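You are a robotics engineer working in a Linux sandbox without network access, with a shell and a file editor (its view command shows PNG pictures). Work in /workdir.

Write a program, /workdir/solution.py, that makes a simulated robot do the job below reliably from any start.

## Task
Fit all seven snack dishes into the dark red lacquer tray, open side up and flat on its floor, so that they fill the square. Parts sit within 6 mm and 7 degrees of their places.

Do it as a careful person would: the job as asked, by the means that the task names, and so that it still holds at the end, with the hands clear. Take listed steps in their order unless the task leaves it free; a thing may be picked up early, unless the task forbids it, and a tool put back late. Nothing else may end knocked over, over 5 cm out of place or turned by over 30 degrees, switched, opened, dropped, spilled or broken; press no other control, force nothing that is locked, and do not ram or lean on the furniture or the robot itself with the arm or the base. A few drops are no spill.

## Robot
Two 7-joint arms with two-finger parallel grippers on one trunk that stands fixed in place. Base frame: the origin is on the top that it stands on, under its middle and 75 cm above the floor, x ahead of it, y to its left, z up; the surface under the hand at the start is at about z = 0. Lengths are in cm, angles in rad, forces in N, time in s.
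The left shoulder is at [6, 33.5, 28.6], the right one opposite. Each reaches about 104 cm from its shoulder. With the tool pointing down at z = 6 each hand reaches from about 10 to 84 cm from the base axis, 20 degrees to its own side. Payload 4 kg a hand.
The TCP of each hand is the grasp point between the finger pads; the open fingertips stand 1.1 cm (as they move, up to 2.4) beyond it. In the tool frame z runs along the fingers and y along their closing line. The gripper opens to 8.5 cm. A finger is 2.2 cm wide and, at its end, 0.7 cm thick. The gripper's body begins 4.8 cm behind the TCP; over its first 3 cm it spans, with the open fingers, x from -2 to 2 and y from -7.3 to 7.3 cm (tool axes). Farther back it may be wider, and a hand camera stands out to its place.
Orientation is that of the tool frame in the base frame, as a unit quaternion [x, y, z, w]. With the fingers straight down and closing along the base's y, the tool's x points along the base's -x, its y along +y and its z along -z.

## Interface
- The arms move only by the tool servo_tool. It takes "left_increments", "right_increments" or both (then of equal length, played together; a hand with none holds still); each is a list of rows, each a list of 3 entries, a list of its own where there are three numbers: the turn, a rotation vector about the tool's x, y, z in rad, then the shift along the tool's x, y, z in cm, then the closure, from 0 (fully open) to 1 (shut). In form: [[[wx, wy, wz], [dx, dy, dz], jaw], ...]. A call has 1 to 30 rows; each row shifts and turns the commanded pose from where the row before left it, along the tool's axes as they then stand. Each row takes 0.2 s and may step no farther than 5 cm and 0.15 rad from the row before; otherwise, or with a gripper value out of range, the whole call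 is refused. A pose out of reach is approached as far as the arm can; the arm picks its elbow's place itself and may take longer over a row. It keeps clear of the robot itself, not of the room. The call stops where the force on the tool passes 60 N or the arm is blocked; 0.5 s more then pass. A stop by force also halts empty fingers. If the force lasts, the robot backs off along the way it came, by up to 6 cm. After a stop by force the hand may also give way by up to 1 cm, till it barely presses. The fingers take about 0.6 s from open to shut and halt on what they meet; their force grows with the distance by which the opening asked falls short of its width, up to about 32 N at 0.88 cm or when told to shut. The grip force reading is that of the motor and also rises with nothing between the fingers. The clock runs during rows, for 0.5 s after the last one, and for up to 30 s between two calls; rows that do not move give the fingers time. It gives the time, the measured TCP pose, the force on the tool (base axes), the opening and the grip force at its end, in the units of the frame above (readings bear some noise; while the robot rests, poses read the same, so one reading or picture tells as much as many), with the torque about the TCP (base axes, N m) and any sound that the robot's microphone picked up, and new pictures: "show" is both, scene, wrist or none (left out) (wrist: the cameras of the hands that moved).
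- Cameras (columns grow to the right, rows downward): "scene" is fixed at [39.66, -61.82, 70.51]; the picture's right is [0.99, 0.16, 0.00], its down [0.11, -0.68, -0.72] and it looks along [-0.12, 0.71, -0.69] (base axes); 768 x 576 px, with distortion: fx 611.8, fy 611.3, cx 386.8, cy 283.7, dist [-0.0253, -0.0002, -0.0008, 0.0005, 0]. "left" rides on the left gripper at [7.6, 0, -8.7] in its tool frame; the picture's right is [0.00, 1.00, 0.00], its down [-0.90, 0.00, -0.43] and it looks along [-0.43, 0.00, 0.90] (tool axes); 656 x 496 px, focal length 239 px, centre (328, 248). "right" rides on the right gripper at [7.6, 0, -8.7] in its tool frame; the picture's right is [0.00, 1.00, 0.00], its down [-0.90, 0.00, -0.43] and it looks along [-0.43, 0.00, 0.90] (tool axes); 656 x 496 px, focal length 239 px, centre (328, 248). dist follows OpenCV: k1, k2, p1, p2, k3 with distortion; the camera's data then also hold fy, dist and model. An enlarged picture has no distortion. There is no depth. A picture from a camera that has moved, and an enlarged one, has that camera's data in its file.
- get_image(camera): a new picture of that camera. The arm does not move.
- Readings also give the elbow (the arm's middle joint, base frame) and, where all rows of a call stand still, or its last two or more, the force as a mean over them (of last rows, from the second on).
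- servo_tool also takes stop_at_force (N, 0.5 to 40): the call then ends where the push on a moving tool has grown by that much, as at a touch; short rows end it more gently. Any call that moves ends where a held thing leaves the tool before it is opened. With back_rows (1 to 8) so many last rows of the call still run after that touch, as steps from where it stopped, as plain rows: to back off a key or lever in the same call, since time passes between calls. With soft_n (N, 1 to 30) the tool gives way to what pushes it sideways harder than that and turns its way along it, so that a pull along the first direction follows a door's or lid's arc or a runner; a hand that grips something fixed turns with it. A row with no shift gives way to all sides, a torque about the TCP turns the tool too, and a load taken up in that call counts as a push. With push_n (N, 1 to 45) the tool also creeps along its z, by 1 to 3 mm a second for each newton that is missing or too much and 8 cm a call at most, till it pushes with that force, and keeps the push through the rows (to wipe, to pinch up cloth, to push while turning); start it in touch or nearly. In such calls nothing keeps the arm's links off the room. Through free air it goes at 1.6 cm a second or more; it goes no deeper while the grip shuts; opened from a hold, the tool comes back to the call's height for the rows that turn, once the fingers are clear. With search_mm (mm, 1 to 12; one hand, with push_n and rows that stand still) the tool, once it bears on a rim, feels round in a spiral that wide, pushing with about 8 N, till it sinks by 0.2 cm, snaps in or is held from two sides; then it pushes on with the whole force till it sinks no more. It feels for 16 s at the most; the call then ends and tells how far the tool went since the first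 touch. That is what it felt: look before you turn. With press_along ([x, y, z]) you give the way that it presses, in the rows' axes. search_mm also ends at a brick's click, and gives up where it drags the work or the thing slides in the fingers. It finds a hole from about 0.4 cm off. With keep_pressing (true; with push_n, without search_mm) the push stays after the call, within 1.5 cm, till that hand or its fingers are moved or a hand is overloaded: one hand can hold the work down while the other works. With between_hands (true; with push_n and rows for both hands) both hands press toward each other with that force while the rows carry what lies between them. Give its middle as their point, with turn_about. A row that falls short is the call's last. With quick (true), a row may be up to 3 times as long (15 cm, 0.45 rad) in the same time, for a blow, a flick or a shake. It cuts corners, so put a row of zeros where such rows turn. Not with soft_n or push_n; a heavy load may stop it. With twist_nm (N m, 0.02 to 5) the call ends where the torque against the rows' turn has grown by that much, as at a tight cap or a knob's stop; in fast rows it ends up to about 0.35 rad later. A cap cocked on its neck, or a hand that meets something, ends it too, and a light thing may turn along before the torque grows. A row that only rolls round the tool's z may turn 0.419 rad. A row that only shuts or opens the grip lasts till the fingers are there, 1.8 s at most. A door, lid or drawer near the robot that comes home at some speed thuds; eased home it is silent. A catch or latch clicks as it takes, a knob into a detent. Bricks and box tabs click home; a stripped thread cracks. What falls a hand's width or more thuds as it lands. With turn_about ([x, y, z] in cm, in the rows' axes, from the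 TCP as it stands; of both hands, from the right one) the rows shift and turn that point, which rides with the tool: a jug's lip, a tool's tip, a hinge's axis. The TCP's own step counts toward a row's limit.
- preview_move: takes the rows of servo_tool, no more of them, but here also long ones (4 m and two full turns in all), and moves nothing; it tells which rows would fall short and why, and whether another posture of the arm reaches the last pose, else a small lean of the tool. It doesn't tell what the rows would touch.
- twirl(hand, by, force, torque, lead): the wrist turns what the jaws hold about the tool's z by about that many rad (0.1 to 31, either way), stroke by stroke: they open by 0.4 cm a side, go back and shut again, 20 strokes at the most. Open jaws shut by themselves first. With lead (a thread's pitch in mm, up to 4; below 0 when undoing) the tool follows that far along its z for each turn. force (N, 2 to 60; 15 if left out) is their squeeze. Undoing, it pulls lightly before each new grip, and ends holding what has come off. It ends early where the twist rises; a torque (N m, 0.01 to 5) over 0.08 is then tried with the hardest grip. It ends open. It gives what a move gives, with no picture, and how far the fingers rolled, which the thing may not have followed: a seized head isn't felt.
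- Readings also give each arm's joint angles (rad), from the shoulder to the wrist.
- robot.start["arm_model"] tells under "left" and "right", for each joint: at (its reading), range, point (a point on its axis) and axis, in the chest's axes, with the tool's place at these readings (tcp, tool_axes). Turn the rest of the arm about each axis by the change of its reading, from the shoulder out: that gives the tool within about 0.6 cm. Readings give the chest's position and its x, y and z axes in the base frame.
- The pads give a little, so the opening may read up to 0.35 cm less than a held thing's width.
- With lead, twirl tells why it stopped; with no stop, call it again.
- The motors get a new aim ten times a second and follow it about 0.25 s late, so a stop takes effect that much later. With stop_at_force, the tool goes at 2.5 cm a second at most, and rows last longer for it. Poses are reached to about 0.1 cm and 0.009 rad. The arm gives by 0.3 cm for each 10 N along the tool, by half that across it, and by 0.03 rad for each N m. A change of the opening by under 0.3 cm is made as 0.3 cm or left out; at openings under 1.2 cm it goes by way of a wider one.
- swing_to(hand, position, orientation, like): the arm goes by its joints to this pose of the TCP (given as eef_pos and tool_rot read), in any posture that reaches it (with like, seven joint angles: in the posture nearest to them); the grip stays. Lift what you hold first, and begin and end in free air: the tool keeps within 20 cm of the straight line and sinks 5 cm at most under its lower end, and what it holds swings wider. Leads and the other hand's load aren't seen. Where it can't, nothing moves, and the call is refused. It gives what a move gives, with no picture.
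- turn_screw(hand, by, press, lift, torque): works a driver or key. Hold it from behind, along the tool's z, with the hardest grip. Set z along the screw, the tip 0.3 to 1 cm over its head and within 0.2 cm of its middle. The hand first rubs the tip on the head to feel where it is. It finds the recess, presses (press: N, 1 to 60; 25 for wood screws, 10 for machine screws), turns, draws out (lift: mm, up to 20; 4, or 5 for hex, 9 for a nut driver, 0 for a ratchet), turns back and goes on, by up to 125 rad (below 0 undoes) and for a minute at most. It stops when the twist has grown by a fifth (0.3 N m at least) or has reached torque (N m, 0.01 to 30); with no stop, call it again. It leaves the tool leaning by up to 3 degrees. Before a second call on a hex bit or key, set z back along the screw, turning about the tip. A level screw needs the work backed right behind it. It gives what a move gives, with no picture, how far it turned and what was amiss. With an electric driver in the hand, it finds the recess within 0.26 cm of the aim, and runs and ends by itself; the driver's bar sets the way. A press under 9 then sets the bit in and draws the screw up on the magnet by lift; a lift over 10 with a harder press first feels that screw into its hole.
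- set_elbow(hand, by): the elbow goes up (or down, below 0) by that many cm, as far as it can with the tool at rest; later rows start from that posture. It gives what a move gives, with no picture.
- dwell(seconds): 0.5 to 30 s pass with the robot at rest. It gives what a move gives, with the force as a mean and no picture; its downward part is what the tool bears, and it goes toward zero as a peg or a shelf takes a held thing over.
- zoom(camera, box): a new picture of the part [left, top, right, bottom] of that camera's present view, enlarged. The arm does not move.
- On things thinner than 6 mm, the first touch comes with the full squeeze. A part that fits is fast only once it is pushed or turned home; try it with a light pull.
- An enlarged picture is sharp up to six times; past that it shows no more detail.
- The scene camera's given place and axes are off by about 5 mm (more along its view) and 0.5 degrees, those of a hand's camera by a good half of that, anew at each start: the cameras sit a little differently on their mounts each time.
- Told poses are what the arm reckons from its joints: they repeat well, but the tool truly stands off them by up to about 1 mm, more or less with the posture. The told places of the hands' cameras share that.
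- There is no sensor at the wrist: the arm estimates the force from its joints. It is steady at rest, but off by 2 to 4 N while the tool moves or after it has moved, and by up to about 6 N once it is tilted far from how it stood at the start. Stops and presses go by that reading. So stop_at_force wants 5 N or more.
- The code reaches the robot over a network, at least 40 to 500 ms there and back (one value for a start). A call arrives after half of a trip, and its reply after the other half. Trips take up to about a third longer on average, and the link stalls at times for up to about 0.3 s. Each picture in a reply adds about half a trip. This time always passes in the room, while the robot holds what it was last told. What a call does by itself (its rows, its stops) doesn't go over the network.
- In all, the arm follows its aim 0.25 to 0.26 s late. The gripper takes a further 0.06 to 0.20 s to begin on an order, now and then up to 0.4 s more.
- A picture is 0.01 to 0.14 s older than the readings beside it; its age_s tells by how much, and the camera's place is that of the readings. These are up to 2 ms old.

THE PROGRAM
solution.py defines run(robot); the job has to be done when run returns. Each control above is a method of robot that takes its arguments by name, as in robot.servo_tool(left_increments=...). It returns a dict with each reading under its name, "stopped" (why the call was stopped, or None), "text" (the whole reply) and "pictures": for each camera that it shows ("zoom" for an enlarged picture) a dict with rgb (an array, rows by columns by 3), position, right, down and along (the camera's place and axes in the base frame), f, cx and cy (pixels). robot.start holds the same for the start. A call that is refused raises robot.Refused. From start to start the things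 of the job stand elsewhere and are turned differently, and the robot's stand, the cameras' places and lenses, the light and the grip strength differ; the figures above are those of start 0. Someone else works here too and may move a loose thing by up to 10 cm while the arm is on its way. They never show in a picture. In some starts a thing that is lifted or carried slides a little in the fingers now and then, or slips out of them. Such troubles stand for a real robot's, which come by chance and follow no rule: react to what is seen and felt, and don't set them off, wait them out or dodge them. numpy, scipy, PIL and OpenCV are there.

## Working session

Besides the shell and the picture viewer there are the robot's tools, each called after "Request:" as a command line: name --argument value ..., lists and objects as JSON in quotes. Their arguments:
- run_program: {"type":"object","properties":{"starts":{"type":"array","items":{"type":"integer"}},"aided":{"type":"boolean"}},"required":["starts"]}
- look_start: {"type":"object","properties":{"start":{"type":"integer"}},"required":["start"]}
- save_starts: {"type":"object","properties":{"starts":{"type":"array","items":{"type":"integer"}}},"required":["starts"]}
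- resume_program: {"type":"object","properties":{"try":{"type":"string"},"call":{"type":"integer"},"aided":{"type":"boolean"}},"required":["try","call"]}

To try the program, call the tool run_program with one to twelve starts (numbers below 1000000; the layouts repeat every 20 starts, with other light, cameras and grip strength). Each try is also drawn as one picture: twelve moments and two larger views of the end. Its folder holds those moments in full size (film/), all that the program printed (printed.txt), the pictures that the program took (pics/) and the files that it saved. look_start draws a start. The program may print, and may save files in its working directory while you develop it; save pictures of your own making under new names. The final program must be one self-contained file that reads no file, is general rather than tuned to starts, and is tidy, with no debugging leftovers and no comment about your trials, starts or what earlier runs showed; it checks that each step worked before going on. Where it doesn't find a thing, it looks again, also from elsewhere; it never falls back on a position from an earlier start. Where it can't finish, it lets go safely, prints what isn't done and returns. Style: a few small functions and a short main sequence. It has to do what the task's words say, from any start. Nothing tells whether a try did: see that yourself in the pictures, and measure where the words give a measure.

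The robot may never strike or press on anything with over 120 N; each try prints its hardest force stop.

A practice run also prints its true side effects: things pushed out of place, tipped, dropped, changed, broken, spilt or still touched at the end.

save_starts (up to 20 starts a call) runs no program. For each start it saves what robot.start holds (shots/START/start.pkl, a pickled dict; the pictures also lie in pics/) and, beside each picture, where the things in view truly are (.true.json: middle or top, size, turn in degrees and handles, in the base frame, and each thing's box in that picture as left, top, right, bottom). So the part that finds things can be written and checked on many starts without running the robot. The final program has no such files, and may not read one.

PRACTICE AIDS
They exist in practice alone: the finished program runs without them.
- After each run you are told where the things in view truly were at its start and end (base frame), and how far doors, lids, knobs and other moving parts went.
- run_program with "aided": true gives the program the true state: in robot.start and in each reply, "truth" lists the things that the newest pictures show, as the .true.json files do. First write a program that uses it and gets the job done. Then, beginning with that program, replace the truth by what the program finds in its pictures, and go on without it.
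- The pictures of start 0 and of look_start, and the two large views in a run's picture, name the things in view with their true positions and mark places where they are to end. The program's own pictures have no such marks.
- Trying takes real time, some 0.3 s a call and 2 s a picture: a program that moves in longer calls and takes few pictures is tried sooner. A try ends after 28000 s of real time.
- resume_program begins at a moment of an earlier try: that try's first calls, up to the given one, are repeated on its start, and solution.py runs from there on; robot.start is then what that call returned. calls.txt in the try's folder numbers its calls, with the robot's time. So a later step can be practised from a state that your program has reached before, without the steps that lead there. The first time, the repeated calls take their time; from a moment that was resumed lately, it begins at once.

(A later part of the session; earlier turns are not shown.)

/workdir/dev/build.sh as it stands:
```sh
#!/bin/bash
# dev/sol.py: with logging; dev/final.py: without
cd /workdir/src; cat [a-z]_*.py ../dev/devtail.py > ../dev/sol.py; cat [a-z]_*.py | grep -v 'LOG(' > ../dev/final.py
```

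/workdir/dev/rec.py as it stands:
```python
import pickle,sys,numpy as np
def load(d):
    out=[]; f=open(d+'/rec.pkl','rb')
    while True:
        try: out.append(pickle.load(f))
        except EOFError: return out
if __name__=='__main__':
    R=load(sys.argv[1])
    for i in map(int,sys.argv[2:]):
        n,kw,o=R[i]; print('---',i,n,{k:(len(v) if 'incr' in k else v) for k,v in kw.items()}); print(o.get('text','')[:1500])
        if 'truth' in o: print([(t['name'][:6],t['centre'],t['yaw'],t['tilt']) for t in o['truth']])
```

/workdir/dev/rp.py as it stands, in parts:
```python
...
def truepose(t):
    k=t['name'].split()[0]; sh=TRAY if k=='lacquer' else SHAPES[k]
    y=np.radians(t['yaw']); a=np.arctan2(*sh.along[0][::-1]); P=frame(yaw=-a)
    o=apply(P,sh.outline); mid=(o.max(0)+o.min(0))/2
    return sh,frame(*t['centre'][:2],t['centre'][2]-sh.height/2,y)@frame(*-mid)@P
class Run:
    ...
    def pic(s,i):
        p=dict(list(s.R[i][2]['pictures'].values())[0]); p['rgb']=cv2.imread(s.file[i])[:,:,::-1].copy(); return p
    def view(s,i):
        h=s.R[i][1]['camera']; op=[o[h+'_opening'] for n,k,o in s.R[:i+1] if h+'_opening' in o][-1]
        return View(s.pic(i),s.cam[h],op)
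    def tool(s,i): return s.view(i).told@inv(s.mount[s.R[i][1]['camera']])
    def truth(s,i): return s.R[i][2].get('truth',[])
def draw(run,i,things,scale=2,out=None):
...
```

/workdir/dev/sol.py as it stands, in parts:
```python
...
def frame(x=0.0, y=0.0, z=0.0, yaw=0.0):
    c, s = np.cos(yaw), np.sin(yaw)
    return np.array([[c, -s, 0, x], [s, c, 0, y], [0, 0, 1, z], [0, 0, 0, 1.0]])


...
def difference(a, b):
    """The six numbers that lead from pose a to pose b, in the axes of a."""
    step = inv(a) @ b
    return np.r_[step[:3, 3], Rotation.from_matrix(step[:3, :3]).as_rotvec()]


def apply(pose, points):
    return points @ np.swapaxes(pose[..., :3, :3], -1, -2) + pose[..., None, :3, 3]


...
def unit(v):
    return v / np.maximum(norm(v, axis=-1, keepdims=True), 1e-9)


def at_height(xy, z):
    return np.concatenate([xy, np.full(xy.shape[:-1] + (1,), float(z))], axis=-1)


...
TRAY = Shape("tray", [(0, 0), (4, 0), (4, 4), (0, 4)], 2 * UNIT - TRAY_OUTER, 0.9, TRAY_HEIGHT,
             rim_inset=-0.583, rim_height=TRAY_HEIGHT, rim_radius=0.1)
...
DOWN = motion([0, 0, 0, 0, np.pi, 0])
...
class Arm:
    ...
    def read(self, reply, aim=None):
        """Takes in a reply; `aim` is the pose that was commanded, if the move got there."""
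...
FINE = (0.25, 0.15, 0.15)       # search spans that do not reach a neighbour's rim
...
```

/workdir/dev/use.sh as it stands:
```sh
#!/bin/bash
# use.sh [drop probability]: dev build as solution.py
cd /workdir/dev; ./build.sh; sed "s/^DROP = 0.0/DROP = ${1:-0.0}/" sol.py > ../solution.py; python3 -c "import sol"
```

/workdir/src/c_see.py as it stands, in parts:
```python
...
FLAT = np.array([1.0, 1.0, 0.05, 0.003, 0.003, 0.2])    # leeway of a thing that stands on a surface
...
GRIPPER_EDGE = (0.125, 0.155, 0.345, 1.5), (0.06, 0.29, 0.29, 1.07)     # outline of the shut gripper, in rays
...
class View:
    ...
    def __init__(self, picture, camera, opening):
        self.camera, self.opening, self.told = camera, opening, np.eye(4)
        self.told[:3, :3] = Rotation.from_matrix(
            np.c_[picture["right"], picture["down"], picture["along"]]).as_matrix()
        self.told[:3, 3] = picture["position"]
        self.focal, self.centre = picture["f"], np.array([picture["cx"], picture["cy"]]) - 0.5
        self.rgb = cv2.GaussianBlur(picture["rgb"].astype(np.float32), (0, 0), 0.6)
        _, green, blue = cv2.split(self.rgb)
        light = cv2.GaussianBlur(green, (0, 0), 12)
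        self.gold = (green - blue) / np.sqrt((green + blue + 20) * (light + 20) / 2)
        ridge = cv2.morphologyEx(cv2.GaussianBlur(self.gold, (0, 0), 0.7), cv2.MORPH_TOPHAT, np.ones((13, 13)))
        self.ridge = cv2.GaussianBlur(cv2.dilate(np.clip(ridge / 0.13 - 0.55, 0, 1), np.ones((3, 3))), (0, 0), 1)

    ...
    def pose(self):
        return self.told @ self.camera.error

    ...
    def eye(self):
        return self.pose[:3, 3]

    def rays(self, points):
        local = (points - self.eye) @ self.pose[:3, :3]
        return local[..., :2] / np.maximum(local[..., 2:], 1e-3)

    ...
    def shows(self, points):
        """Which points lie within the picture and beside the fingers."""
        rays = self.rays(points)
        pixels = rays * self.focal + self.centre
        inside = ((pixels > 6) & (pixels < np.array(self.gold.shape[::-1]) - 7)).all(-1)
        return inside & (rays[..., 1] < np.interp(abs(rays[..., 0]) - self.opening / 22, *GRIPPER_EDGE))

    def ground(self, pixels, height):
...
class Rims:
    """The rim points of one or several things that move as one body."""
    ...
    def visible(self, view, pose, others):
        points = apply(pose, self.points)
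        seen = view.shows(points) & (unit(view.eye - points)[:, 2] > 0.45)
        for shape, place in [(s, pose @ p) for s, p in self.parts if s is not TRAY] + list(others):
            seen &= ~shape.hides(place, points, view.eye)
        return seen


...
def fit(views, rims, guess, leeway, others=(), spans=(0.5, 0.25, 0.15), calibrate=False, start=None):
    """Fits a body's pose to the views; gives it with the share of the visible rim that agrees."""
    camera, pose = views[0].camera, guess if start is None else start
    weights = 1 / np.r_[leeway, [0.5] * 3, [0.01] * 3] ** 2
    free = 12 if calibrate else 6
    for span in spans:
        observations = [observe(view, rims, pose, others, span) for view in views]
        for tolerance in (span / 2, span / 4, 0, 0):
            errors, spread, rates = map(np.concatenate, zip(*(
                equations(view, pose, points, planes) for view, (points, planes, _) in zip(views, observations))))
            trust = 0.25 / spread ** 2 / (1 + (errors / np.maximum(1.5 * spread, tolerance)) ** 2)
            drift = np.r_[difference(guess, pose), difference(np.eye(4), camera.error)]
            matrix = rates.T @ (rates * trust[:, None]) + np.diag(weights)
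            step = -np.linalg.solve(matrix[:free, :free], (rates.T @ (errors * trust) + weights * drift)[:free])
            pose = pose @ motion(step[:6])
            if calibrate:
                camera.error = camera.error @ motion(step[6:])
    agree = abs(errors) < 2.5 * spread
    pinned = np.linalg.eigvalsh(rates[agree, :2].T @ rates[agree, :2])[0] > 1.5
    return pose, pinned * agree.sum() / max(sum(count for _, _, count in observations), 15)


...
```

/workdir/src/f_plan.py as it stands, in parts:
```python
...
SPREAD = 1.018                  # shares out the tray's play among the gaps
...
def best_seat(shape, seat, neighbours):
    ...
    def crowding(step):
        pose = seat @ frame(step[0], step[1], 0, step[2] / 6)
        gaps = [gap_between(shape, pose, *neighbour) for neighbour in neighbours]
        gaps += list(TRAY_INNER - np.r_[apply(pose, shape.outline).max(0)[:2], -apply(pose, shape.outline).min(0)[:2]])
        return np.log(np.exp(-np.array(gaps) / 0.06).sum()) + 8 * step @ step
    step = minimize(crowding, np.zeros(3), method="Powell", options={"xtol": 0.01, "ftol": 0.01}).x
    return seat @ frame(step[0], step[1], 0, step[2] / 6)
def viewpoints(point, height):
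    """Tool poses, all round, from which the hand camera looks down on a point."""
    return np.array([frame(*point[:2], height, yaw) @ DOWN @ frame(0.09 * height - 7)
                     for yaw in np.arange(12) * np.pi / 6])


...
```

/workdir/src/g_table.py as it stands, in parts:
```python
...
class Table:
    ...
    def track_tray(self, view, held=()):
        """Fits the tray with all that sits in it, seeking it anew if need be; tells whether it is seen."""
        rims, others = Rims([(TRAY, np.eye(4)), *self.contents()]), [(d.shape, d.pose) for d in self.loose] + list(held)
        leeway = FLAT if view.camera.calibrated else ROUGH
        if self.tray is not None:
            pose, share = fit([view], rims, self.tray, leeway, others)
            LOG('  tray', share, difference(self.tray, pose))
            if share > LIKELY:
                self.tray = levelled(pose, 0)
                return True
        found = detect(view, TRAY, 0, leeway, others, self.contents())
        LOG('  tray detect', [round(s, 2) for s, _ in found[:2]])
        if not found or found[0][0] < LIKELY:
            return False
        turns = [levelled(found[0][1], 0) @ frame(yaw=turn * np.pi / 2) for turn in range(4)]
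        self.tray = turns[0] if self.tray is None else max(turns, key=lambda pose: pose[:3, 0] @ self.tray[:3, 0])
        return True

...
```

View /workdir/dev/m.png

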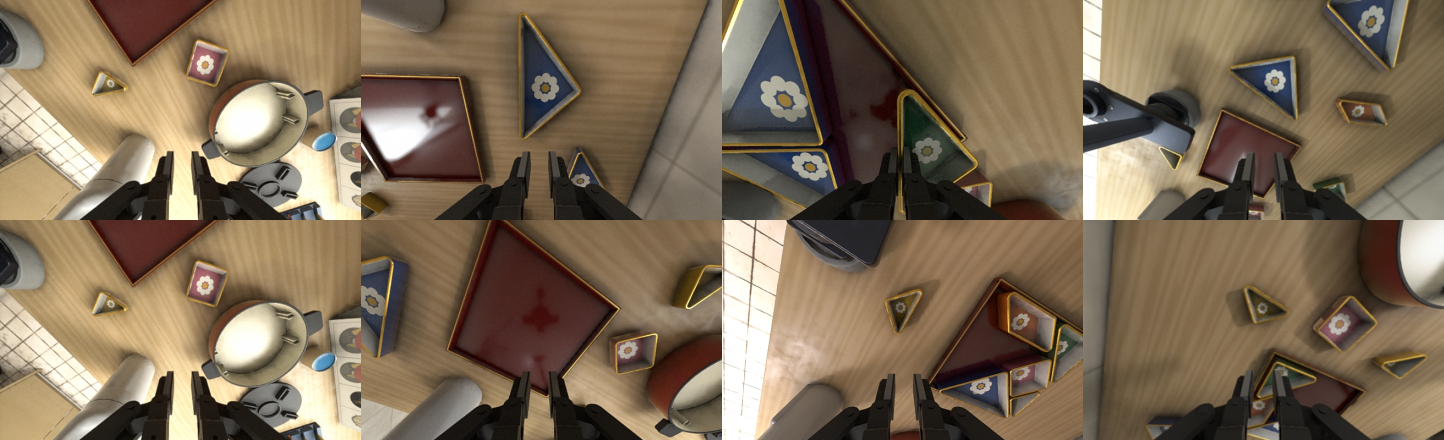

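```bash
cd /workdir/dev; cat > t10.py <<'E'
"""regression: fit every flat thing from its true pose in recorded views"""
from rp import *
import sys
np.set_printoptions(precision=3,suppress=True,linewidth=200)
rows=[]
for d in sys.argv[1:]:
    r=Run(d); first=int(re.findall(r'(\d+)\|\d+ calibrate',r.log)[0])
    for i in list(r.file):
        if i<first: continue
        v=r.view(i)
        if not abs(v.camera.error-np.eye(4)).max(): continue
        TT=[(truepose(t),t) for t in r.truth(i) if 'dish' in t['name'] or 'tray' in t['name']]
        for (sh,P),t in TT:
            if t['tilt']>0 or P[2,3]>1 or sh is TRAY: continue
            others=[x for x,u in TT if u is not t and x[0] is not TRAY]; rims=Rims([(sh,np.eye(4))])
            if rims.visible(v,P,others).mean()<.5 or norm(v.eye[:2]-P[:2,3])>max(.88*v.eye[2],18): continue
            p,s=fit([v],rims,P,FLAT,others,FINE if P[2,3]>.3 else (.5,.25,.15)); e=difference(P,p)
            rows.append((d,i,sh.name,s,norm(e[:2]),abs(e[5])))
S=np.array([x[3:] for x in rows]); print(len(S),'share<.7:',(S[:,0]<.7).sum(),'<.86:',(S[:,0]<.86).sum(),'mean',S.mean(0),'p99',np.percentile(S[:,1:],99,axis=0))
print([(x[0][3:],x[1],x[2],round(x[3],2)) for x in rows if x[3]<.7][:30])
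E
python3 t10.py 009_start0 009_start3 009_start6 009_start17
cd ../src; python3 - <<'E'
exec(open('/workdir/dev/subst.py').read()) if False else None
open('/workdir/dev/subst.py','w').write('''def sub(p,*pairs):
    p='/workdir/src/'+p; s=open(p).read()
    for a,b in pairs:
        assert s.count(a)==1,(p,a,s.count(a))
        s=s.replace(a,b)
    open(p,'w').write(s)
''')
exec(open('/workdir/dev/subst.py').read())
sub('c_see.py',
('''        _, green, blue = cv2.split(self.rgb)
''','''        red, green, blue = cv2.split(self.rgb)
'''),
('''        self.gold = (green - blue) / np.sqrt((green + blue + 20) * (light + 20) / 2)
''','''        glint = cv2.morphologyEx(green, cv2.MORPH_TOPHAT, np.ones((11, 11))) * np.clip((red - 200) / 45, 0, 1)
        self.gold = np.maximum((green - blue) / np.sqrt((green + blue + 20) * (light + 20) / 2), np.minimum(glint / 90, 0.75))
'''),
('''        return inside & (rays[..., 1] < np.interp(abs(rays[..., 0]) - self.opening / 22, *GRIPPER_EDGE))
''','''        side = abs(rays[..., 0]) - self.opening / 22
        return inside & (rays[..., 1] < np.where(side < -0.035, 0.7, np.interp(side, *GRIPPER_EDGE)))
'''),
('''beside the fingers."""''','''beside or between the fingers."""'''),
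('''rates[agree, :2].T @ rates[agree, :2])[0] > 1.5''','''rates[agree, :2].T @ rates[agree, :2] + 0.02 * np.diag(weights[:2]))[0] > 1.5'''))
E
cd ../dev; ./build.sh; python3 t10.py 009_start0 009_start3 009_start6 009_start17
python3 - <<'E'
from rp import *
r=Run('009_start3'); last=None
for i in range(12,len(r.R)):
    T=[(t['name'][:3],t['centre'],t['yaw'],t['tilt']) for t in r.truth(i) if 'tray' in t['name'] or ('large' in t['name'] and t['centre'][1]<-7 and t['centre'][2]<6)]
    if len(T)==2 and T!=last: print(i,T); last=T
E
```

```text
509 share<.7: 4 <.86: 19 mean [0.977 0.097 0.006] p99 [0.238 0.023]
[('_start3', 181, 'small', np.float64(0.0)), ('_start3', 193, 'small', np.float64(0.0)), ('_start3', 204, 'small', np.float64(0.0)), ('_start17', 159, 'small', np.float64(0.63))]
519 share<.7: 0 <.86: 10 mean [0.988 0.095 0.005] p99 [0.226 0.022]
[]
24 [('lac', [34.3, -3.9, 0.9], -85.0, 0), ('lar', [34.8, -9.6, 5.5], 5.0, 1)]
26 [('lac', [34.3, -3.9, 0.9], -85.0, 0), ('lar', [34.9, -9.6, 5.5], 5.0, 1)]
27 [('lac', [34.3, -3.9, 0.9], -85.0, 0), ('lar', [34.9, -9.6, 2.1], 5.0, 0)]
```

```bash
cd /workdir/dev; cat > bias.py <<'E'
"""placement error against the planned seat, in the tool's axes (y toward the dish)"""
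from hand import *
np.set_printoptions(precision=2,suppress=True,linewidth=200)
E=[]
for d in sys.argv[1:]:
    r=Run(d); seat=None
    for l in r.log.splitlines():
        m=re.match(r'(\d+)\|\d+ transfer (\w+) (\d) (\w+) (\d+)',l)
        if m: name,slot,hand,g=m[2],int(m[3]),m[4],int(m[5])
        m=re.match(r'(\d+)\|\d+ seat \[(.*?)\]',l)
        if m: seat=np.array(m[2].split(),float)
        m=re.match(r'(\d+)\|\d+ down \[(.*?)\] (\S+)',l)
        if m and float(m[3])<1.9:
            i=int(m[1]); T=r.tool(i); out=[]
            for j in (i-2,i,i+3):
                tr=r.truth(j); tray=[truepose(t)[1] for t in tr if 'tray' in t['name']][0]
                P=min([truepose(t)[1] for t in tr if t['name'].startswith(name)],key=lambda P:norm(P[:2,3]-T[:2,3]))
                e=min([P[:2,3]-apply(tray@frame(yaw=q*np.pi/2),at_height(seat[None],0))[0,:2] for q in range(4)],key=norm)
                s=np.sign((P[:2,3]-T[:2,3])@T[:2,1]); out+=[e@T[:2,0],s*e@T[:2,1]]
            E.append(out)
            if norm(out[4:])>.22: print(d,i,name,hand,g,np.array(out))
E=np.array(E); print(len(E),'mean',E.mean(0),'std',E.std(0))
E
python3 bias.py 009_start0 009_start3 009_start6 009_start17;  python3 bias.py 008_start0 008_start2 008_start4 008_start17
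```

```text
009_start3 28 large right 100 [0.3  0.07 0.3  0.07 0.3  0.07]
009_start3 47 medium right 5 [ 0.31 -0.2   0.25 -0.12  0.25 -0.12]
009_start3 120 slanted left 109 [-0.21 -0.24 -0.22 -0.34 -0.22 -0.34]
009_start6 34 medium right 0 [ 0.3  -0.07  0.24 -0.15  0.3  -0.07]
009_start17 90 small right 20 [ 0.01 -0.15 -0.06 -0.22  0.01 -0.29]
28 mean [ 0.05 -0.02  0.06 -0.02  0.07 -0.02] std [0.13 0.1  0.12 0.1  0.12 0.11]
008_start0 88 small right 45 [-0.29  0.06 -0.22 -0.01 -0.29  0.06]
008_start0 95 small right 45 [-0.22  0.13 -0.29  0.06 -0.36 -0.01]
25 mean [-0.02  0.   -0.01  0.   -0.02 -0.  ] std [0.13 0.08 0.12 0.08 0.14 0.08]
```

```bash
cd /workdir/dev; cat > t11.py <<'E'
"""tray and dish fit errors in close views, in camera-ish axes"""
from rp import *
import sys
np.set_printoptions(precision=2,suppress=True,linewidth=200)
for d in sys.argv[1:]:
  r=Run(d); first=int(re.findall(r'(\d+)\|\d+ calibrate',r.log)[0]); rows={}
  for i in list(r.file):
    if i<first: continue
    v=r.view(i); T=r.tool(i); h=r.R[i][1]['camera']
    if not abs(v.camera.error-np.eye(4)).max() or v.eye[2]>19: continue
    TT=[(truepose(t),t) for t in r.truth(i) if 'dish' in t['name'] or 'tray' in t['name']]
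    for (sh,P),t in TT:
        if t['tilt']>0 or P[2,3]>1: continue
        others=[x for x,u in TT if u is not t and x[0] is not TRAY]; rims=Rims([(sh,np.eye(4))])
        if rims.visible(v,P,others).mean()<.3 or norm(v.eye[:2]-P[:2,3])>18: continue
        p,s=fit([v],rims,P,FLAT,others,FINE)
        if s<.7: continue
        e=(p-P)[:2,3]; x=unit(T[:2,0]); rad=unit(v.eye[:2]-P[:2,3])
        rows.setdefault((h,sh is TRAY),[]).append([e@x,e@[-x[1],x[0]],e@rad,*e,p[2,3]-P[2,3]])
  for k,E in sorted(rows.items()): print(d,k,len(E),np.mean(E,0),np.std(E,0))
E
python3 t11.py 009_start0 009_start3 009_start6 009_start17; grep -h calibrate ../runs/009*/log.txt
```

```text
009_start0 ('left', False) 45 [-0.01  0.01 -0.    0.07  0.02 -0.01] [0.07 0.07 0.09 0.05 0.05 0.02]
009_start0 ('left', True) 5 [ 0.04  0.13  0.04  0.12  0.09 -0.01] [0.03 0.08 0.03 0.04 0.03 0.01]
009_start0 ('right', False) 23 [-0.05 -0.   -0.05 -0.01  0.   -0.03] [0.03 0.04 0.04 0.06 0.05 0.02]
009_start0 ('right', True) 9 [ 0.02 -0.03  0.01 -0.01  0.06 -0.01] [0.03 0.06 0.03 0.02 0.04 0.01]
009_start3 ('left', False) 56 [-0.03 -0.01 -0.   -0.06 -0.02 -0.01] [0.07 0.05 0.06 0.04 0.04 0.02]
009_start3 ('left', True) 7 [-0.08  0.01 -0.04 -0.07 -0.04  0.01] [0.01 0.01 0.05 0.01 0.02 0.01]
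009_start3 ('right', False) 41 [ 0.06  0.02  0.    0.08 -0.03 -0.01] [0.09 0.06 0.08 0.07 0.06 0.02]
009_start3 ('right', True) 3 [ 0.24 -0.04  0.24  0.16 -0.18 -0.  ] [0.02 0.03 0.02 0.01 0.03 0.  ]
009_start6 ('left', False) 56 [ 0.01 -0.05  0.01 -0.02 -0.07 -0.01] [0.07 0.05 0.06 0.05 0.05 0.02]
009_start6 ('left', True) 5 [ 0.06 -0.05  0.06 -0.06 -0.05  0.  ] [0.01 0.04 0.01 0.01 0.04 0.  ]
009_start6 ('right', False) 26 [ 0.02 -0.01 -0.    0.05  0.05 -0.  ] [0.06 0.07 0.07 0.04 0.04 0.02]
009_start6 ('right', True) 6 [ 0.07 -0.07  0.09  0.09  0.05 -0.  ] [0.04 0.03 0.02 0.01 0.01 0.  ]
009_start17 ('left', False) 34 [ 0.01 -0.02 -0.02 -0.02 -0.07 -0.01] [0.09 0.08 0.1  0.07 0.07 0.02]
009_start17 ('left', True) 1 [-0.06 -0.05 -0.08 -0.06 -0.05  0.  ] [0. 0. 0. 0. 0. 0.]
009_start17 ('right', False) 26 [ 0.02  0.05  0.02  0.02 -0.   -0.02] [0.05 0.06 0.07 0.07 0.06 0.03]
009_start17 ('right', True) 12 [ 0.01  0.03 -0.02 -0.01  0.03 -0.02] [0.02 0.02 0.02 0.03 0.02 0.02]
11|18 calibrate right 0.996 [29.064 -4.237 -0.005] [-0.161 -0.033 -0.528  0.008 -0.005 -0.003]
124|176 calibrate left 0.961 [29.17  -4.228  0.003] [0.169 0.273 0.502 0.01  0.003 0.002]
12|22 calibrate right 1.000 [27.386 26.505  0.   ] [ 0.065 -0.279 -0.089  0.009  0.     0.   ]
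26|50 calibrate left 1.000 [27.335 26.464  0.002] [ 0.167 -0.087  0.175  0.003  0.002  0.004]
12|22 calibrate right 1.000 [34.381 -4.     0.002] [-0.315 -0.354  0.027  0.001  0.004  0.002]
62|91 calibrate left 0.935 [34.235 -4.142  0.001] [ 0.026 -0.179 -0.08  -0.003 -0.001 -0.   ]
12|21 calibrate right 1.000 [33.376  0.942  0.005] [ 0.014  0.012  0.54   0.001 -0.    -0.   ]
111|149 calibrate left 0.992 [33.287  0.81  -0.007] [-0.216  0.162 -0.512 -0.001  0.003  0.   ]
```

```bash
cd /workdir/dev; python3 - <<'E'
from rp import *
r=Run('009_start3'); ims=[]
for i in (26,45):
    P=[truepose(t) for t in r.truth(i) if 'tray' in t['name']][0]
    v=r.view(i); p,s=fit([v],Rims([(TRAY,np.eye(4))]),P[1],FLAT); print(s,difference(P[1],p).round(2),Rims([(TRAY,np.eye(4))]).visible(v,p,[]).mean())
    ims.append(draw(r,i,[P,(TRAY,p)],2)[:720,300:1050])
cv2.imwrite('m.png',np.hstack(ims))
E
```

```text
Traceback (most recent call last):
  File "<stdin>", line 5, in <module>
  File "/workdir/dev/rp.py", line 28, in view
    h=s.R[i][1]['camera']; op=[o[h+'_opening'] for n,k,o in s.R[:i+1] if h+'_opening' in o][-1]
      ~~~~~~~~~^^^^^^^^^^
KeyError: 'camera'
```

View /workdir/dev/m.png

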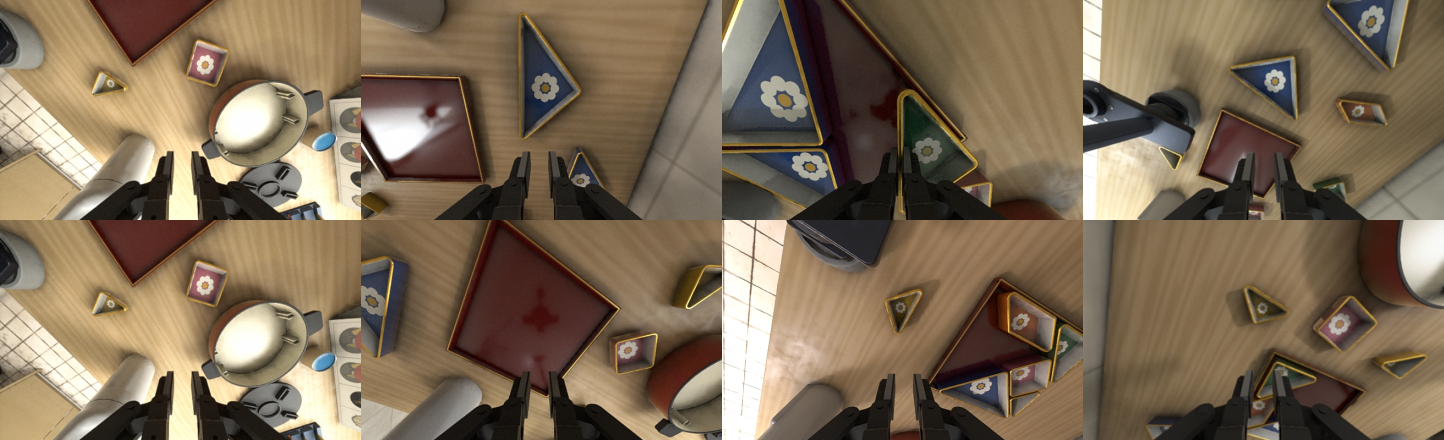

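```bash
cd /workdir/dev; python3 - <<'E' && echo ok
from rp import *
r=Run('009_start3'); ims=[]
for i in (25,44):
    while i not in r.file: i-=1
    P=[truepose(t) for t in r.truth(i) if 'tray' in t['name']][0]
    v=r.view(i); p,s=fit([v],Rims([(TRAY,np.eye(4))]),P[1],FLAT); print(i,s,difference(P[1],p).round(2),Rims([(TRAY,np.eye(4))]).visible(v,p,[]).mean())
    ims.append(draw(r,i,[P,(TRAY,p)],2)[:720,300:1050])
cv2.imwrite('m.png',np.hstack(ims))
E
```

```text
25 0.8103448275862069 [ 0.37  0.15  0.05  0.    0.   -0.  ] 0.6041666666666666
44 0.8723404255319149 [ 0.74  0.12  0.03 -0.   -0.   -0.  ] 0.4895833333333333
ok
```

View /workdir/dev/m.png

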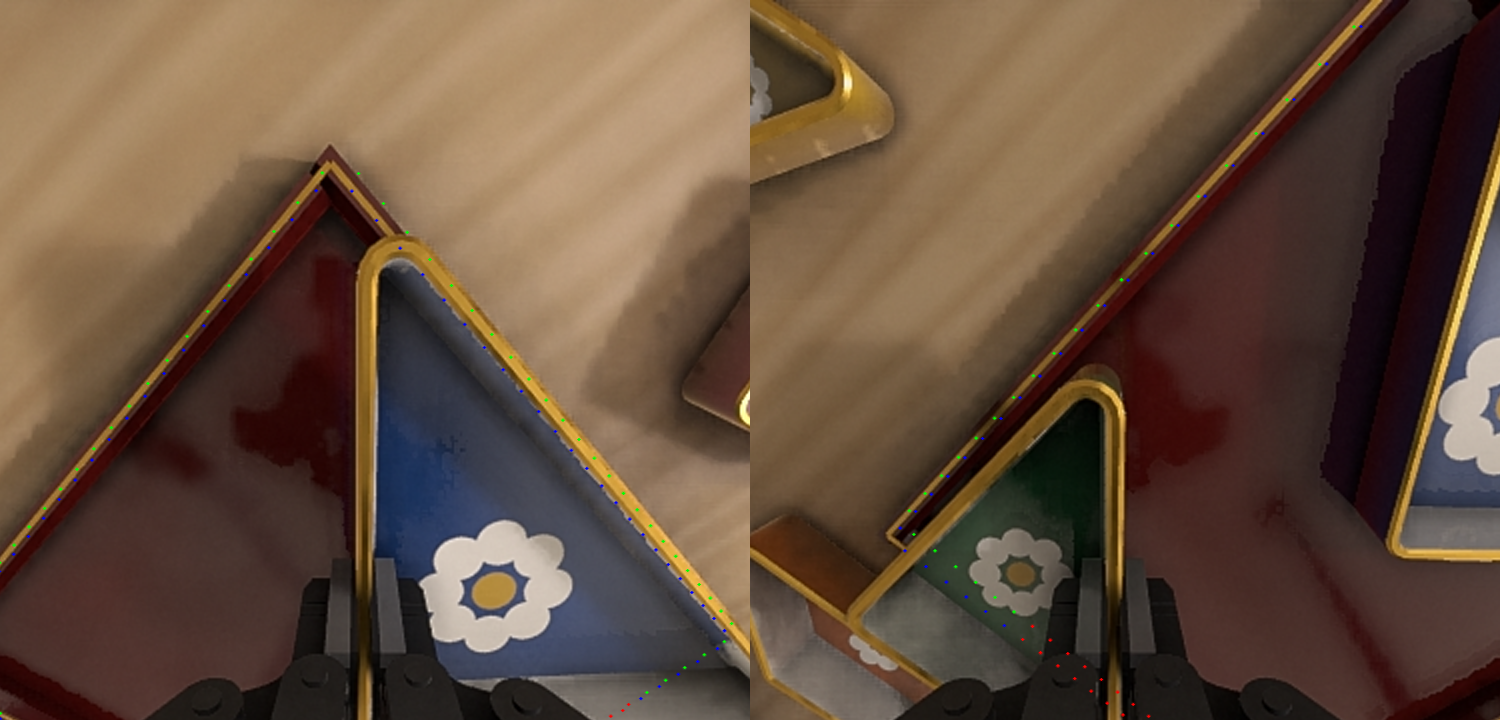

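```bash
cd /workdir/dev; grep -E '^(1[2-9]|2[0-9]|3[01]|4[0-9]|50)\|' ../runs/009_start3/log.txt | grep -E 'tray|line up|held|down|track (large|medium)' | cut -c1-120
```

```text
12|22   tray 1.000 [-0.226 -0.195  0.173  0.005  0.001 -0.008]
12|22   tray 1.000 [ 0.365  0.175  0.015 -0.    -0.    -0.001]
12|22   tray 1.000 [-0.037  0.03  -0.007  0.    -0.     0.001]
12|22   tray 1.000 [-0.    -0.04  -0.002  0.     0.    -0.   ]
14|26   tray 1.000 [-0.115 -0.075  0.     0.    -0.    -0.001]
14|26   track large 0.800 0.968 [ 0.242 -0.005 -0.018 -0.001 -0.     0.006]
16|28   track large 0.614 0.980 [ 0.03   0.006 -0.037 -0.001 -0.    -0.001]
21|34   held 1.000 [-0.139 -0.091 -0.063  0.044  0.003 -0.003] 
23|38   held 1.000 [-0.127 -0.096  0.002  0.04  -0.024  0.   ] 
23|38   tray 1.000 [ 0.172 -0.039 -0.    -0.     0.     0.003]
23|38 line up [ 0.099 -0.147  0.619  0.003  0.027 -0.005] [0.055 0.07  0.101 0.    0.    0.001]
25|39   held 1.000 [-0.137 -0.092 -0.003  0.039 -0.011 -0.001] 
25|39   tray 1.000 [ 0.026  0.018  0.     0.    -0.    -0.   ]
25|39 line up [ 0.04  -0.032  0.     0.001 -0.013  0.001] [ 0.031  0.001  0.04  -0.001 -0.004  0.002]
28|43   held 1.000 [-0.144 -0.129 -0.021  0.025  0.004  0.   ] 
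28|43 down [ 0.036 -0.077 -0.074  0.004  0.016 -0.002] 0.714
31|46   tray 0.818 [-0.001  0.006 -0.011  0.001  0.001  0.   ]
31|46   track large 0.786 1.000 [-0.018 -0.019 -0.013  0.     0.    -0.001]
40|58   held 1.000 [-0.016 -0.113 -0.153 -0.05   0.013 -0.006] 
42|61   held 1.000 [ 0.018 -0.073 -0.052 -0.028 -0.015 -0.005] 
42|61   tray 0.978 [-0.061 -0.042  0.032 -0.     0.002 -0.006]
42|61 line up [-0.036  0.04   0.586 -0.021  0.029  0.005] [ 0.102  0.026  0.082 -0.005 -0.004  0.001]
44|62   held 1.000 [ 0.021 -0.075 -0.052 -0.026 -0.022 -0.005] 
44|62   tray 0.978 [-0.007  0.014  0.035 -0.001  0.002 -0.001]
44|62 line up [-0.026 -0.009 -0.002 -0.002  0.006  0.   ] [ 0.09   0.039  0.032  0.    -0.002  0.002]
47|66   held 1.000 [ 0.022 -0.089 -0.117 -0.027 -0.002 -0.004] 
47|66 down [ 0.151 -0.041 -0.001 -0.009 -0.007 -0.003] 0.772
50|70   tray 0.968 [-0.009 -0.028  0.014 -0.     0.002  0.   ]
50|70   track large 1.000 0.936 [0.007 0.006 0.012 0.001 0.001 0.003]
50|70   track medium 0.608 1.000 [-0.016 -0.041  0.022  0.    -0.    -0.002]
```

```bash
cd /workdir/dev; python3 - <<'E'
from subst import sub
sub('g_table.py',
('''            pose, share = fit([view], rims, self.tray, leeway, others)
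''','''            pose, share = fit([view], rims, self.tray, STEADY if held else leeway, others)
'''))
sub('c_see.py',
('''ROUGH = ''','''STEADY = np.array([0.1, 0.1, 0.05, 0.003, 0.003, 0.02])  # the same, where it was seen a moment ago
ROUGH = '''))
sub('f_plan.py',
('''        return np.log(np.exp(-np.array(gaps) / 0.06).sum()) + 8 * step @ step
''','''        stray = max(norm(pose[:2, 3] - seat[:2, 3] / SPREAD) - 0.2, 0)
        return np.log(np.exp(-np.array(gaps) / 0.06).sum()) + 8 * step @ step + 150 * stray ** 2
'''),
('''@ DOWN @ frame(0.09 * height - 7)
                     for yaw in np.arange(12) * np.pi / 6])''','''@ DOWN @ frame(-2) for yaw in np.arange(12) * np.pi / 6])'''))
E
./use.sh 0.15
```

```text
(no output)
```

Request:
run_program --starts '[7,8,9,10]' --aided true

```text
start 7: the program ran to its end; ended at 381 s after 232 calls; force stops 0; side effects: none; picture: runs/010_start7/film.png
truly, at the start (base frame, cm): lacquer tray middle [21.4, -2.5, 0.9], turned -89.0 degrees; large triangular dish middle [21.2, 19.4, 1.4], turned 3.0 degrees; large triangular dish middle [25.0, 34.0, 1.4], turned 16.0 degrees; small triangular dish middle [3.8, -13.0, 1.4], turned -44.0 degrees; square dish middle [27.7, -21.8, 1.4], turned 128.0 degrees; small triangular dish middle [42.3, -4.8, 1.4], turned 11.0 degrees; slanted dish middle [43.0, 11.9, 1.4], turned -139.0 degrees; medium triangular dish middle [56.6, -8.1, 1.4], turned -92.0 degrees; red hot pot middle [25.7, -40.5, 3.2], turned 0.0 degrees
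truly, at the end (base frame, cm): lacquer tray middle [21.4, -2.5, 0.9], turned -89.0 degrees; large triangular dish middle [16.0, -2.5, 2.1], turned -88.0 degrees; large triangular dish middle [21.4, 3.2, 2.1], turned -178.0 degrees; small triangular dish middle [16.6, -10.8, 2.1], turned 1.0 degrees; square dish middle [21.7, -7.8, 2.1], turned 47.0 degrees; small triangular dish middle [24.4, -2.4, 2.1], turned 92.0 degrees; slanted dish middle [29.4, 0.3, 2.1], turned -88.0 degrees; medium triangular dish middle [29.4, -10.1, 2.1], turned -134.0 degrees; red hot pot middle [25.7, -40.5, 3.2], turned 0.0 degrees
Done: all seven dishes sit in the tray.

start 8: the program ran to its end; ended at 289 s after 209 calls; force stops 0; side effects: none; picture: runs/010_start8/film.png
truly, at the start (base frame, cm): lacquer tray middle [31.1, 0.6, 0.9], turned -97.0 degrees; large triangular dish middle [23.7, 30.6, 1.4], turned 103.0 degrees; large triangular dish middle [58.4, 18.0, 1.4], turned -13.0 degrees; small triangular dish middle [13.3, -18.2, 1.4], turned 61.0 degrees; square dish middle [34.3, -19.4, 1.4], turned 22.0 degrees; small triangular dish middle [46.8, -19.1, 1.4], turned -108.0 degrees; slanted dish middle [49.3, -4.5, 1.4], turned -95.0 degrees; medium triangular dish middle [59.6, -13.0, 1.4], turned 108.0 degrees; red hot pot middle [35.7, -40.5, 3.2], turned 0.0 degrees
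truly, at the end (base frame, cm): lacquer tray middle [31.1, 0.6, 0.9], turned -97.0 degrees; large triangular dish middle [36.6, -0.1, 2.1], turned 83.0 degrees; large triangular dish middle [30.6, -4.6, 2.1], turned -6.0 degrees; small triangular dish middle [28.2, 0.6, 2.1], turned -96.0 degrees; square dish middle [31.7, 5.7, 2.1], turned 38.0 degrees; small triangular dish middle [37.2, 7.9, 2.1], turned 173.0 degrees; slanted dish middle [22.9, -1.3, 2.1], turned 84.0 degrees; medium triangular dish middle [24.3, 9.3, 2.1], turned 39.0 degrees
Done: all seven dishes sit in the tray.

start 9: the program ran to its end; ended at 514 s after 343 calls; force stops 0; side effects: none; picture: runs/010_start9/film.png
truly, at the start (base frame, cm): lacquer tray middle [29.3, -1.0, 0.9], turned -92.0 degrees; large triangular dish middle [23.3, 24.5, 1.4], turned 86.0 degrees; large triangular dish middle [50.3, 28.4, 1.4], turned -113.0 degrees; small triangular dish middle [17.7, -23.0, 1.4], turned 123.0 degrees; square dish middle [38.9, -21.4, 1.4], turned 123.0 degrees; small triangular dish middle [55.2, -9.9, 1.4], turned -102.0 degrees; slanted dish middle [49.5, 4.8, 1.4], turned -83.0 degrees; medium triangular dish middle [61.1, 9.0, 1.4], turned -59.0 degrees; red hot pot middle [35.7, -40.5, 3.2], turned 0.0 degrees
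truly, at the end (base frame, cm): lacquer tray middle [29.3, -1.0, 0.9], turned -92.0 degrees; large triangular dish middle [34.9, -1.2, 2.1], turned 88.0 degrees; large triangular dish middle [29.1, -6.5, 2.1], turned -2.0 degrees; small triangular dish middle [26.3, -1.1, 2.1], turned -92.0 degrees; square dish middle [29.3, 4.1, 2.1], turned 43.0 degrees; small triangular dish middle [34.9, 6.8, 2.1], turned 177.0 degrees; slanted dish middle [21.1, -3.4, 2.1], turned -92.0 degrees; medium triangular dish middle [22.0, 7.1, 2.1], turned 42.0 degrees; red hot pot middle [35.7, -40.5, 3.2], turned 0.0 degrees
Done: all seven dishes sit in the tray.

start 10: the program ran to its end; ended at 510 s after 284 calls; force stops 0; side effects: none; picture: runs/010_start10/film.png
truly, at the start (base frame, cm): lacquer tray middle [18.7, -3.0, 0.9], turned -94.0 degrees; large triangular dish middle [20.4, 18.1, 1.4], turned -6.0 degrees; large triangular dish middle [22.8, 34.3, 1.4], turned 178.0 degrees; small triangular dish middle [17.4, -24.0, 1.4], turned 69.0 degrees; square dish middle [29.1, -20.8, 1.4], turned -83.0 degrees; small triangular dish middle [42.5, -24.6, 1.4], turned 102.0 degrees; slanted dish middle [38.3, 20.2, 1.4], turned -86.0 degrees; medium triangular dish middle [41.8, -1.4, 1.4], turned 118.0 degrees
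truly, at the end (base frame, cm): lacquer tray middle [18.7, -3.0, 0.9], turned -94.0 degrees; large triangular dish middle [19.2, 2.6, 2.1], turned 176.0 degrees; large triangular dish middle [13.3, -2.5, 2.1], turned -94.0 degrees; small triangular dish middle [12.9, -10.6, 2.1], turned -5.0 degrees; square dish middle [18.5, -8.4, 2.1], turned -49.0 degrees; small triangular dish middle [21.4, -3.2, 2.1], turned 87.0 degrees; slanted dish middle [34.0, 6.2, 2.4], turned -90.0 degrees; medium triangular dish middle [26.0, -11.3, 2.1], turned -138.0 degrees
Not done: 6 of 7 dishes sit in the tray; the slanted dish cannot be reached.
```

```bash
cd /workdir/dev; python3 sm.py 010 2>&1 | cut -c1-130 | head -120
```

```text
== 010_start10 285 calls 283|500 n=7 maxerr 10.25cm 4.0deg z0.3 tilt87.0 Not done: 6 of 7 dishes sit in the tray; the slanted dish
     82|140 DROP injected after row 4 11
     85|145 lose small [ 15.917 -19.006   4.658]
     104|175 DROP injected after row 1 2
     107|180 lose small [ 12.741 -11.479   4.029]
     142|234 DROP injected after row 4 5
     145|239 lose slanted [38.314 20.063  4.577]
     168|272 DROP injected after row 1 2
     171|278 lose small [22.189 -3.164  4.038]
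     214|352 DROP injected after row 6 10
     217|358 lose slanted [30.849  6.022  4.686]
     223|367 fallen slanted 0 None
     241|407 fallen slanted 0 None
     256|441 fallen slanted 0 None
     283|500 fallen slanted 0.880 [[ 0.052 -0.985 -0.166 21.492]
== 010_start7 233 calls 231|379 n=7 maxerr 0.36cm 1.0deg z0.0 tilt0.0 Done: all seven dishes sit in the tray.
     39|72 lose large [25.47  32.573 -0.   ]
     58|104 DROP injected after row 2 2
     61|110 lose large [21.387  4.654  3.976]
     94|169 DROP injected after row 1 10
     97|174 lose medium [52.388 -8.341  4.606]
     111|196 DROP injected after row 1 5
     114|200 put aside [ 48. -15.   0.] 0.000
     117|205   held 1.000 [ 0.025 -0.107  0.812 -0.046  0.022 -0.002] SLID
     118|210 lose medium [ 48.221 -15.291   0.173]
     156|266 DROP injected after row 2 2
     159|272 lose small [ 16.364 -11.342   4.037]
== 010_start8 210 calls 208|287 n=7 maxerr 0.38cm 1.0deg z0.0 tilt0.0 Done: all seven dishes sit in the tray.
     29|51 DROP injected after row 5 5
     32|56 lose large [25.204 30.879  4.462]
     93|134 DROP injected after row 2 2
     96|139 lose small [37.38   8.787  3.983]
     173|243 DROP injected after row 2 2
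     176|247 lose small [27.559  0.808  3.981]
     194|269 DROP injected after row 1 2
     197|273 lose large [30.434 -6.429  4.054]
== 010_start9 344 calls 342|512 n=7 maxerr 0.32cm 1.0deg z0.0 tilt0.0 Done: all seven dishes sit in the tray.
     63|93 DROP injected after row 2 5
     66|97 lose small [54.475 -9.887  2.133]
     82|121 DROP injected after row 2 5
     85|125 lose small [ 54.951 -10.076   2.24 ]
     127|192 lose small [34.842  7.435  0.7  ]
     134|202 DROP injected after row 1 5
     137|206 put aside [ 33. -21.   0.] 0.785
     142|216   held 1.000 [ 0.213 -0.01   0.978 -0.042 -0.003  0.003] SLID
     143|220 lose square [ 32.822 -20.992  -0.057]
     156|239 DROP injected after row 3 5
     159|243 lose large [48.706 29.099  3.411]
     181|269 DROP injected after row 2 6
     184|273 lose large [44.035 20.256  4.325]
     202|296 DROP injected after row 5 5
     205|301 lose square [ 32.755 -20.916   4.412]
     229|344 DROP injected after row 1 6
     232|348 lose large [30.539 -5.107  4.665]
     238|355 fallen large 1.000 [[-0.482 -0.866 -0.135 30.626]
     284|428 DROP injected after row 3 5
     287|432 lose small [ 18.309 -22.668   3.361]
```

```bash
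cd /workdir/dev; python3 - <<'E' && echo ok
from rp import *
r=Run('010_start10'); ims=[]
I=[i for i in r.file if 217<i<=223]; print(I)
for i in I[:2]:
    ims.append(r.pic(i)['rgb'][:400,:,::-1])
print([t for t in r.truth(223) if 'slanted' in t['name']])
cv2.imwrite('m.png',np.hstack(ims))
E
python3 -c "
import json;print([{k:v for k,v in t.items() if k!='box'} for t in json.load(open('/workdir/shots/0/pics/000_scene.true.json'))['things']][:3])"
```

```text
[221, 223]
[{'name': 'slanted dish', 'centre': [34.0, 6.2, 2.4], 'size': [13.0, 5.0, 2.8], 'yaw': -90.0, 'tilt': 87, 'foot_top_z': [-0.2, 5.0]}]
ok
[{'name': 'lacquer tray', 'centre': [29.1, -4.3, 0.9], 'size': [22.5, 22.5, 1.8], 'yaw': -88.0, 'tilt': 0, 'foot_top_z': [0.0, 1.8]}, {'name': 'large triangular dish', 'centre': [40.6, 15.1, 1.4], 'size': [18.2, 9.8, 2.8], 'yaw': 9.0, 'tilt': 0, 'foot_top_z': [0.0, 2.8]}, {'name': 'large triangular dish', 'centre': [47.3, 34.0, 1.4], 'size': [18.2, 9.8, 2.8], 'yaw': 155.0, 'tilt': 0, 'foot_top_z': [0.0, 2.8]}]
```

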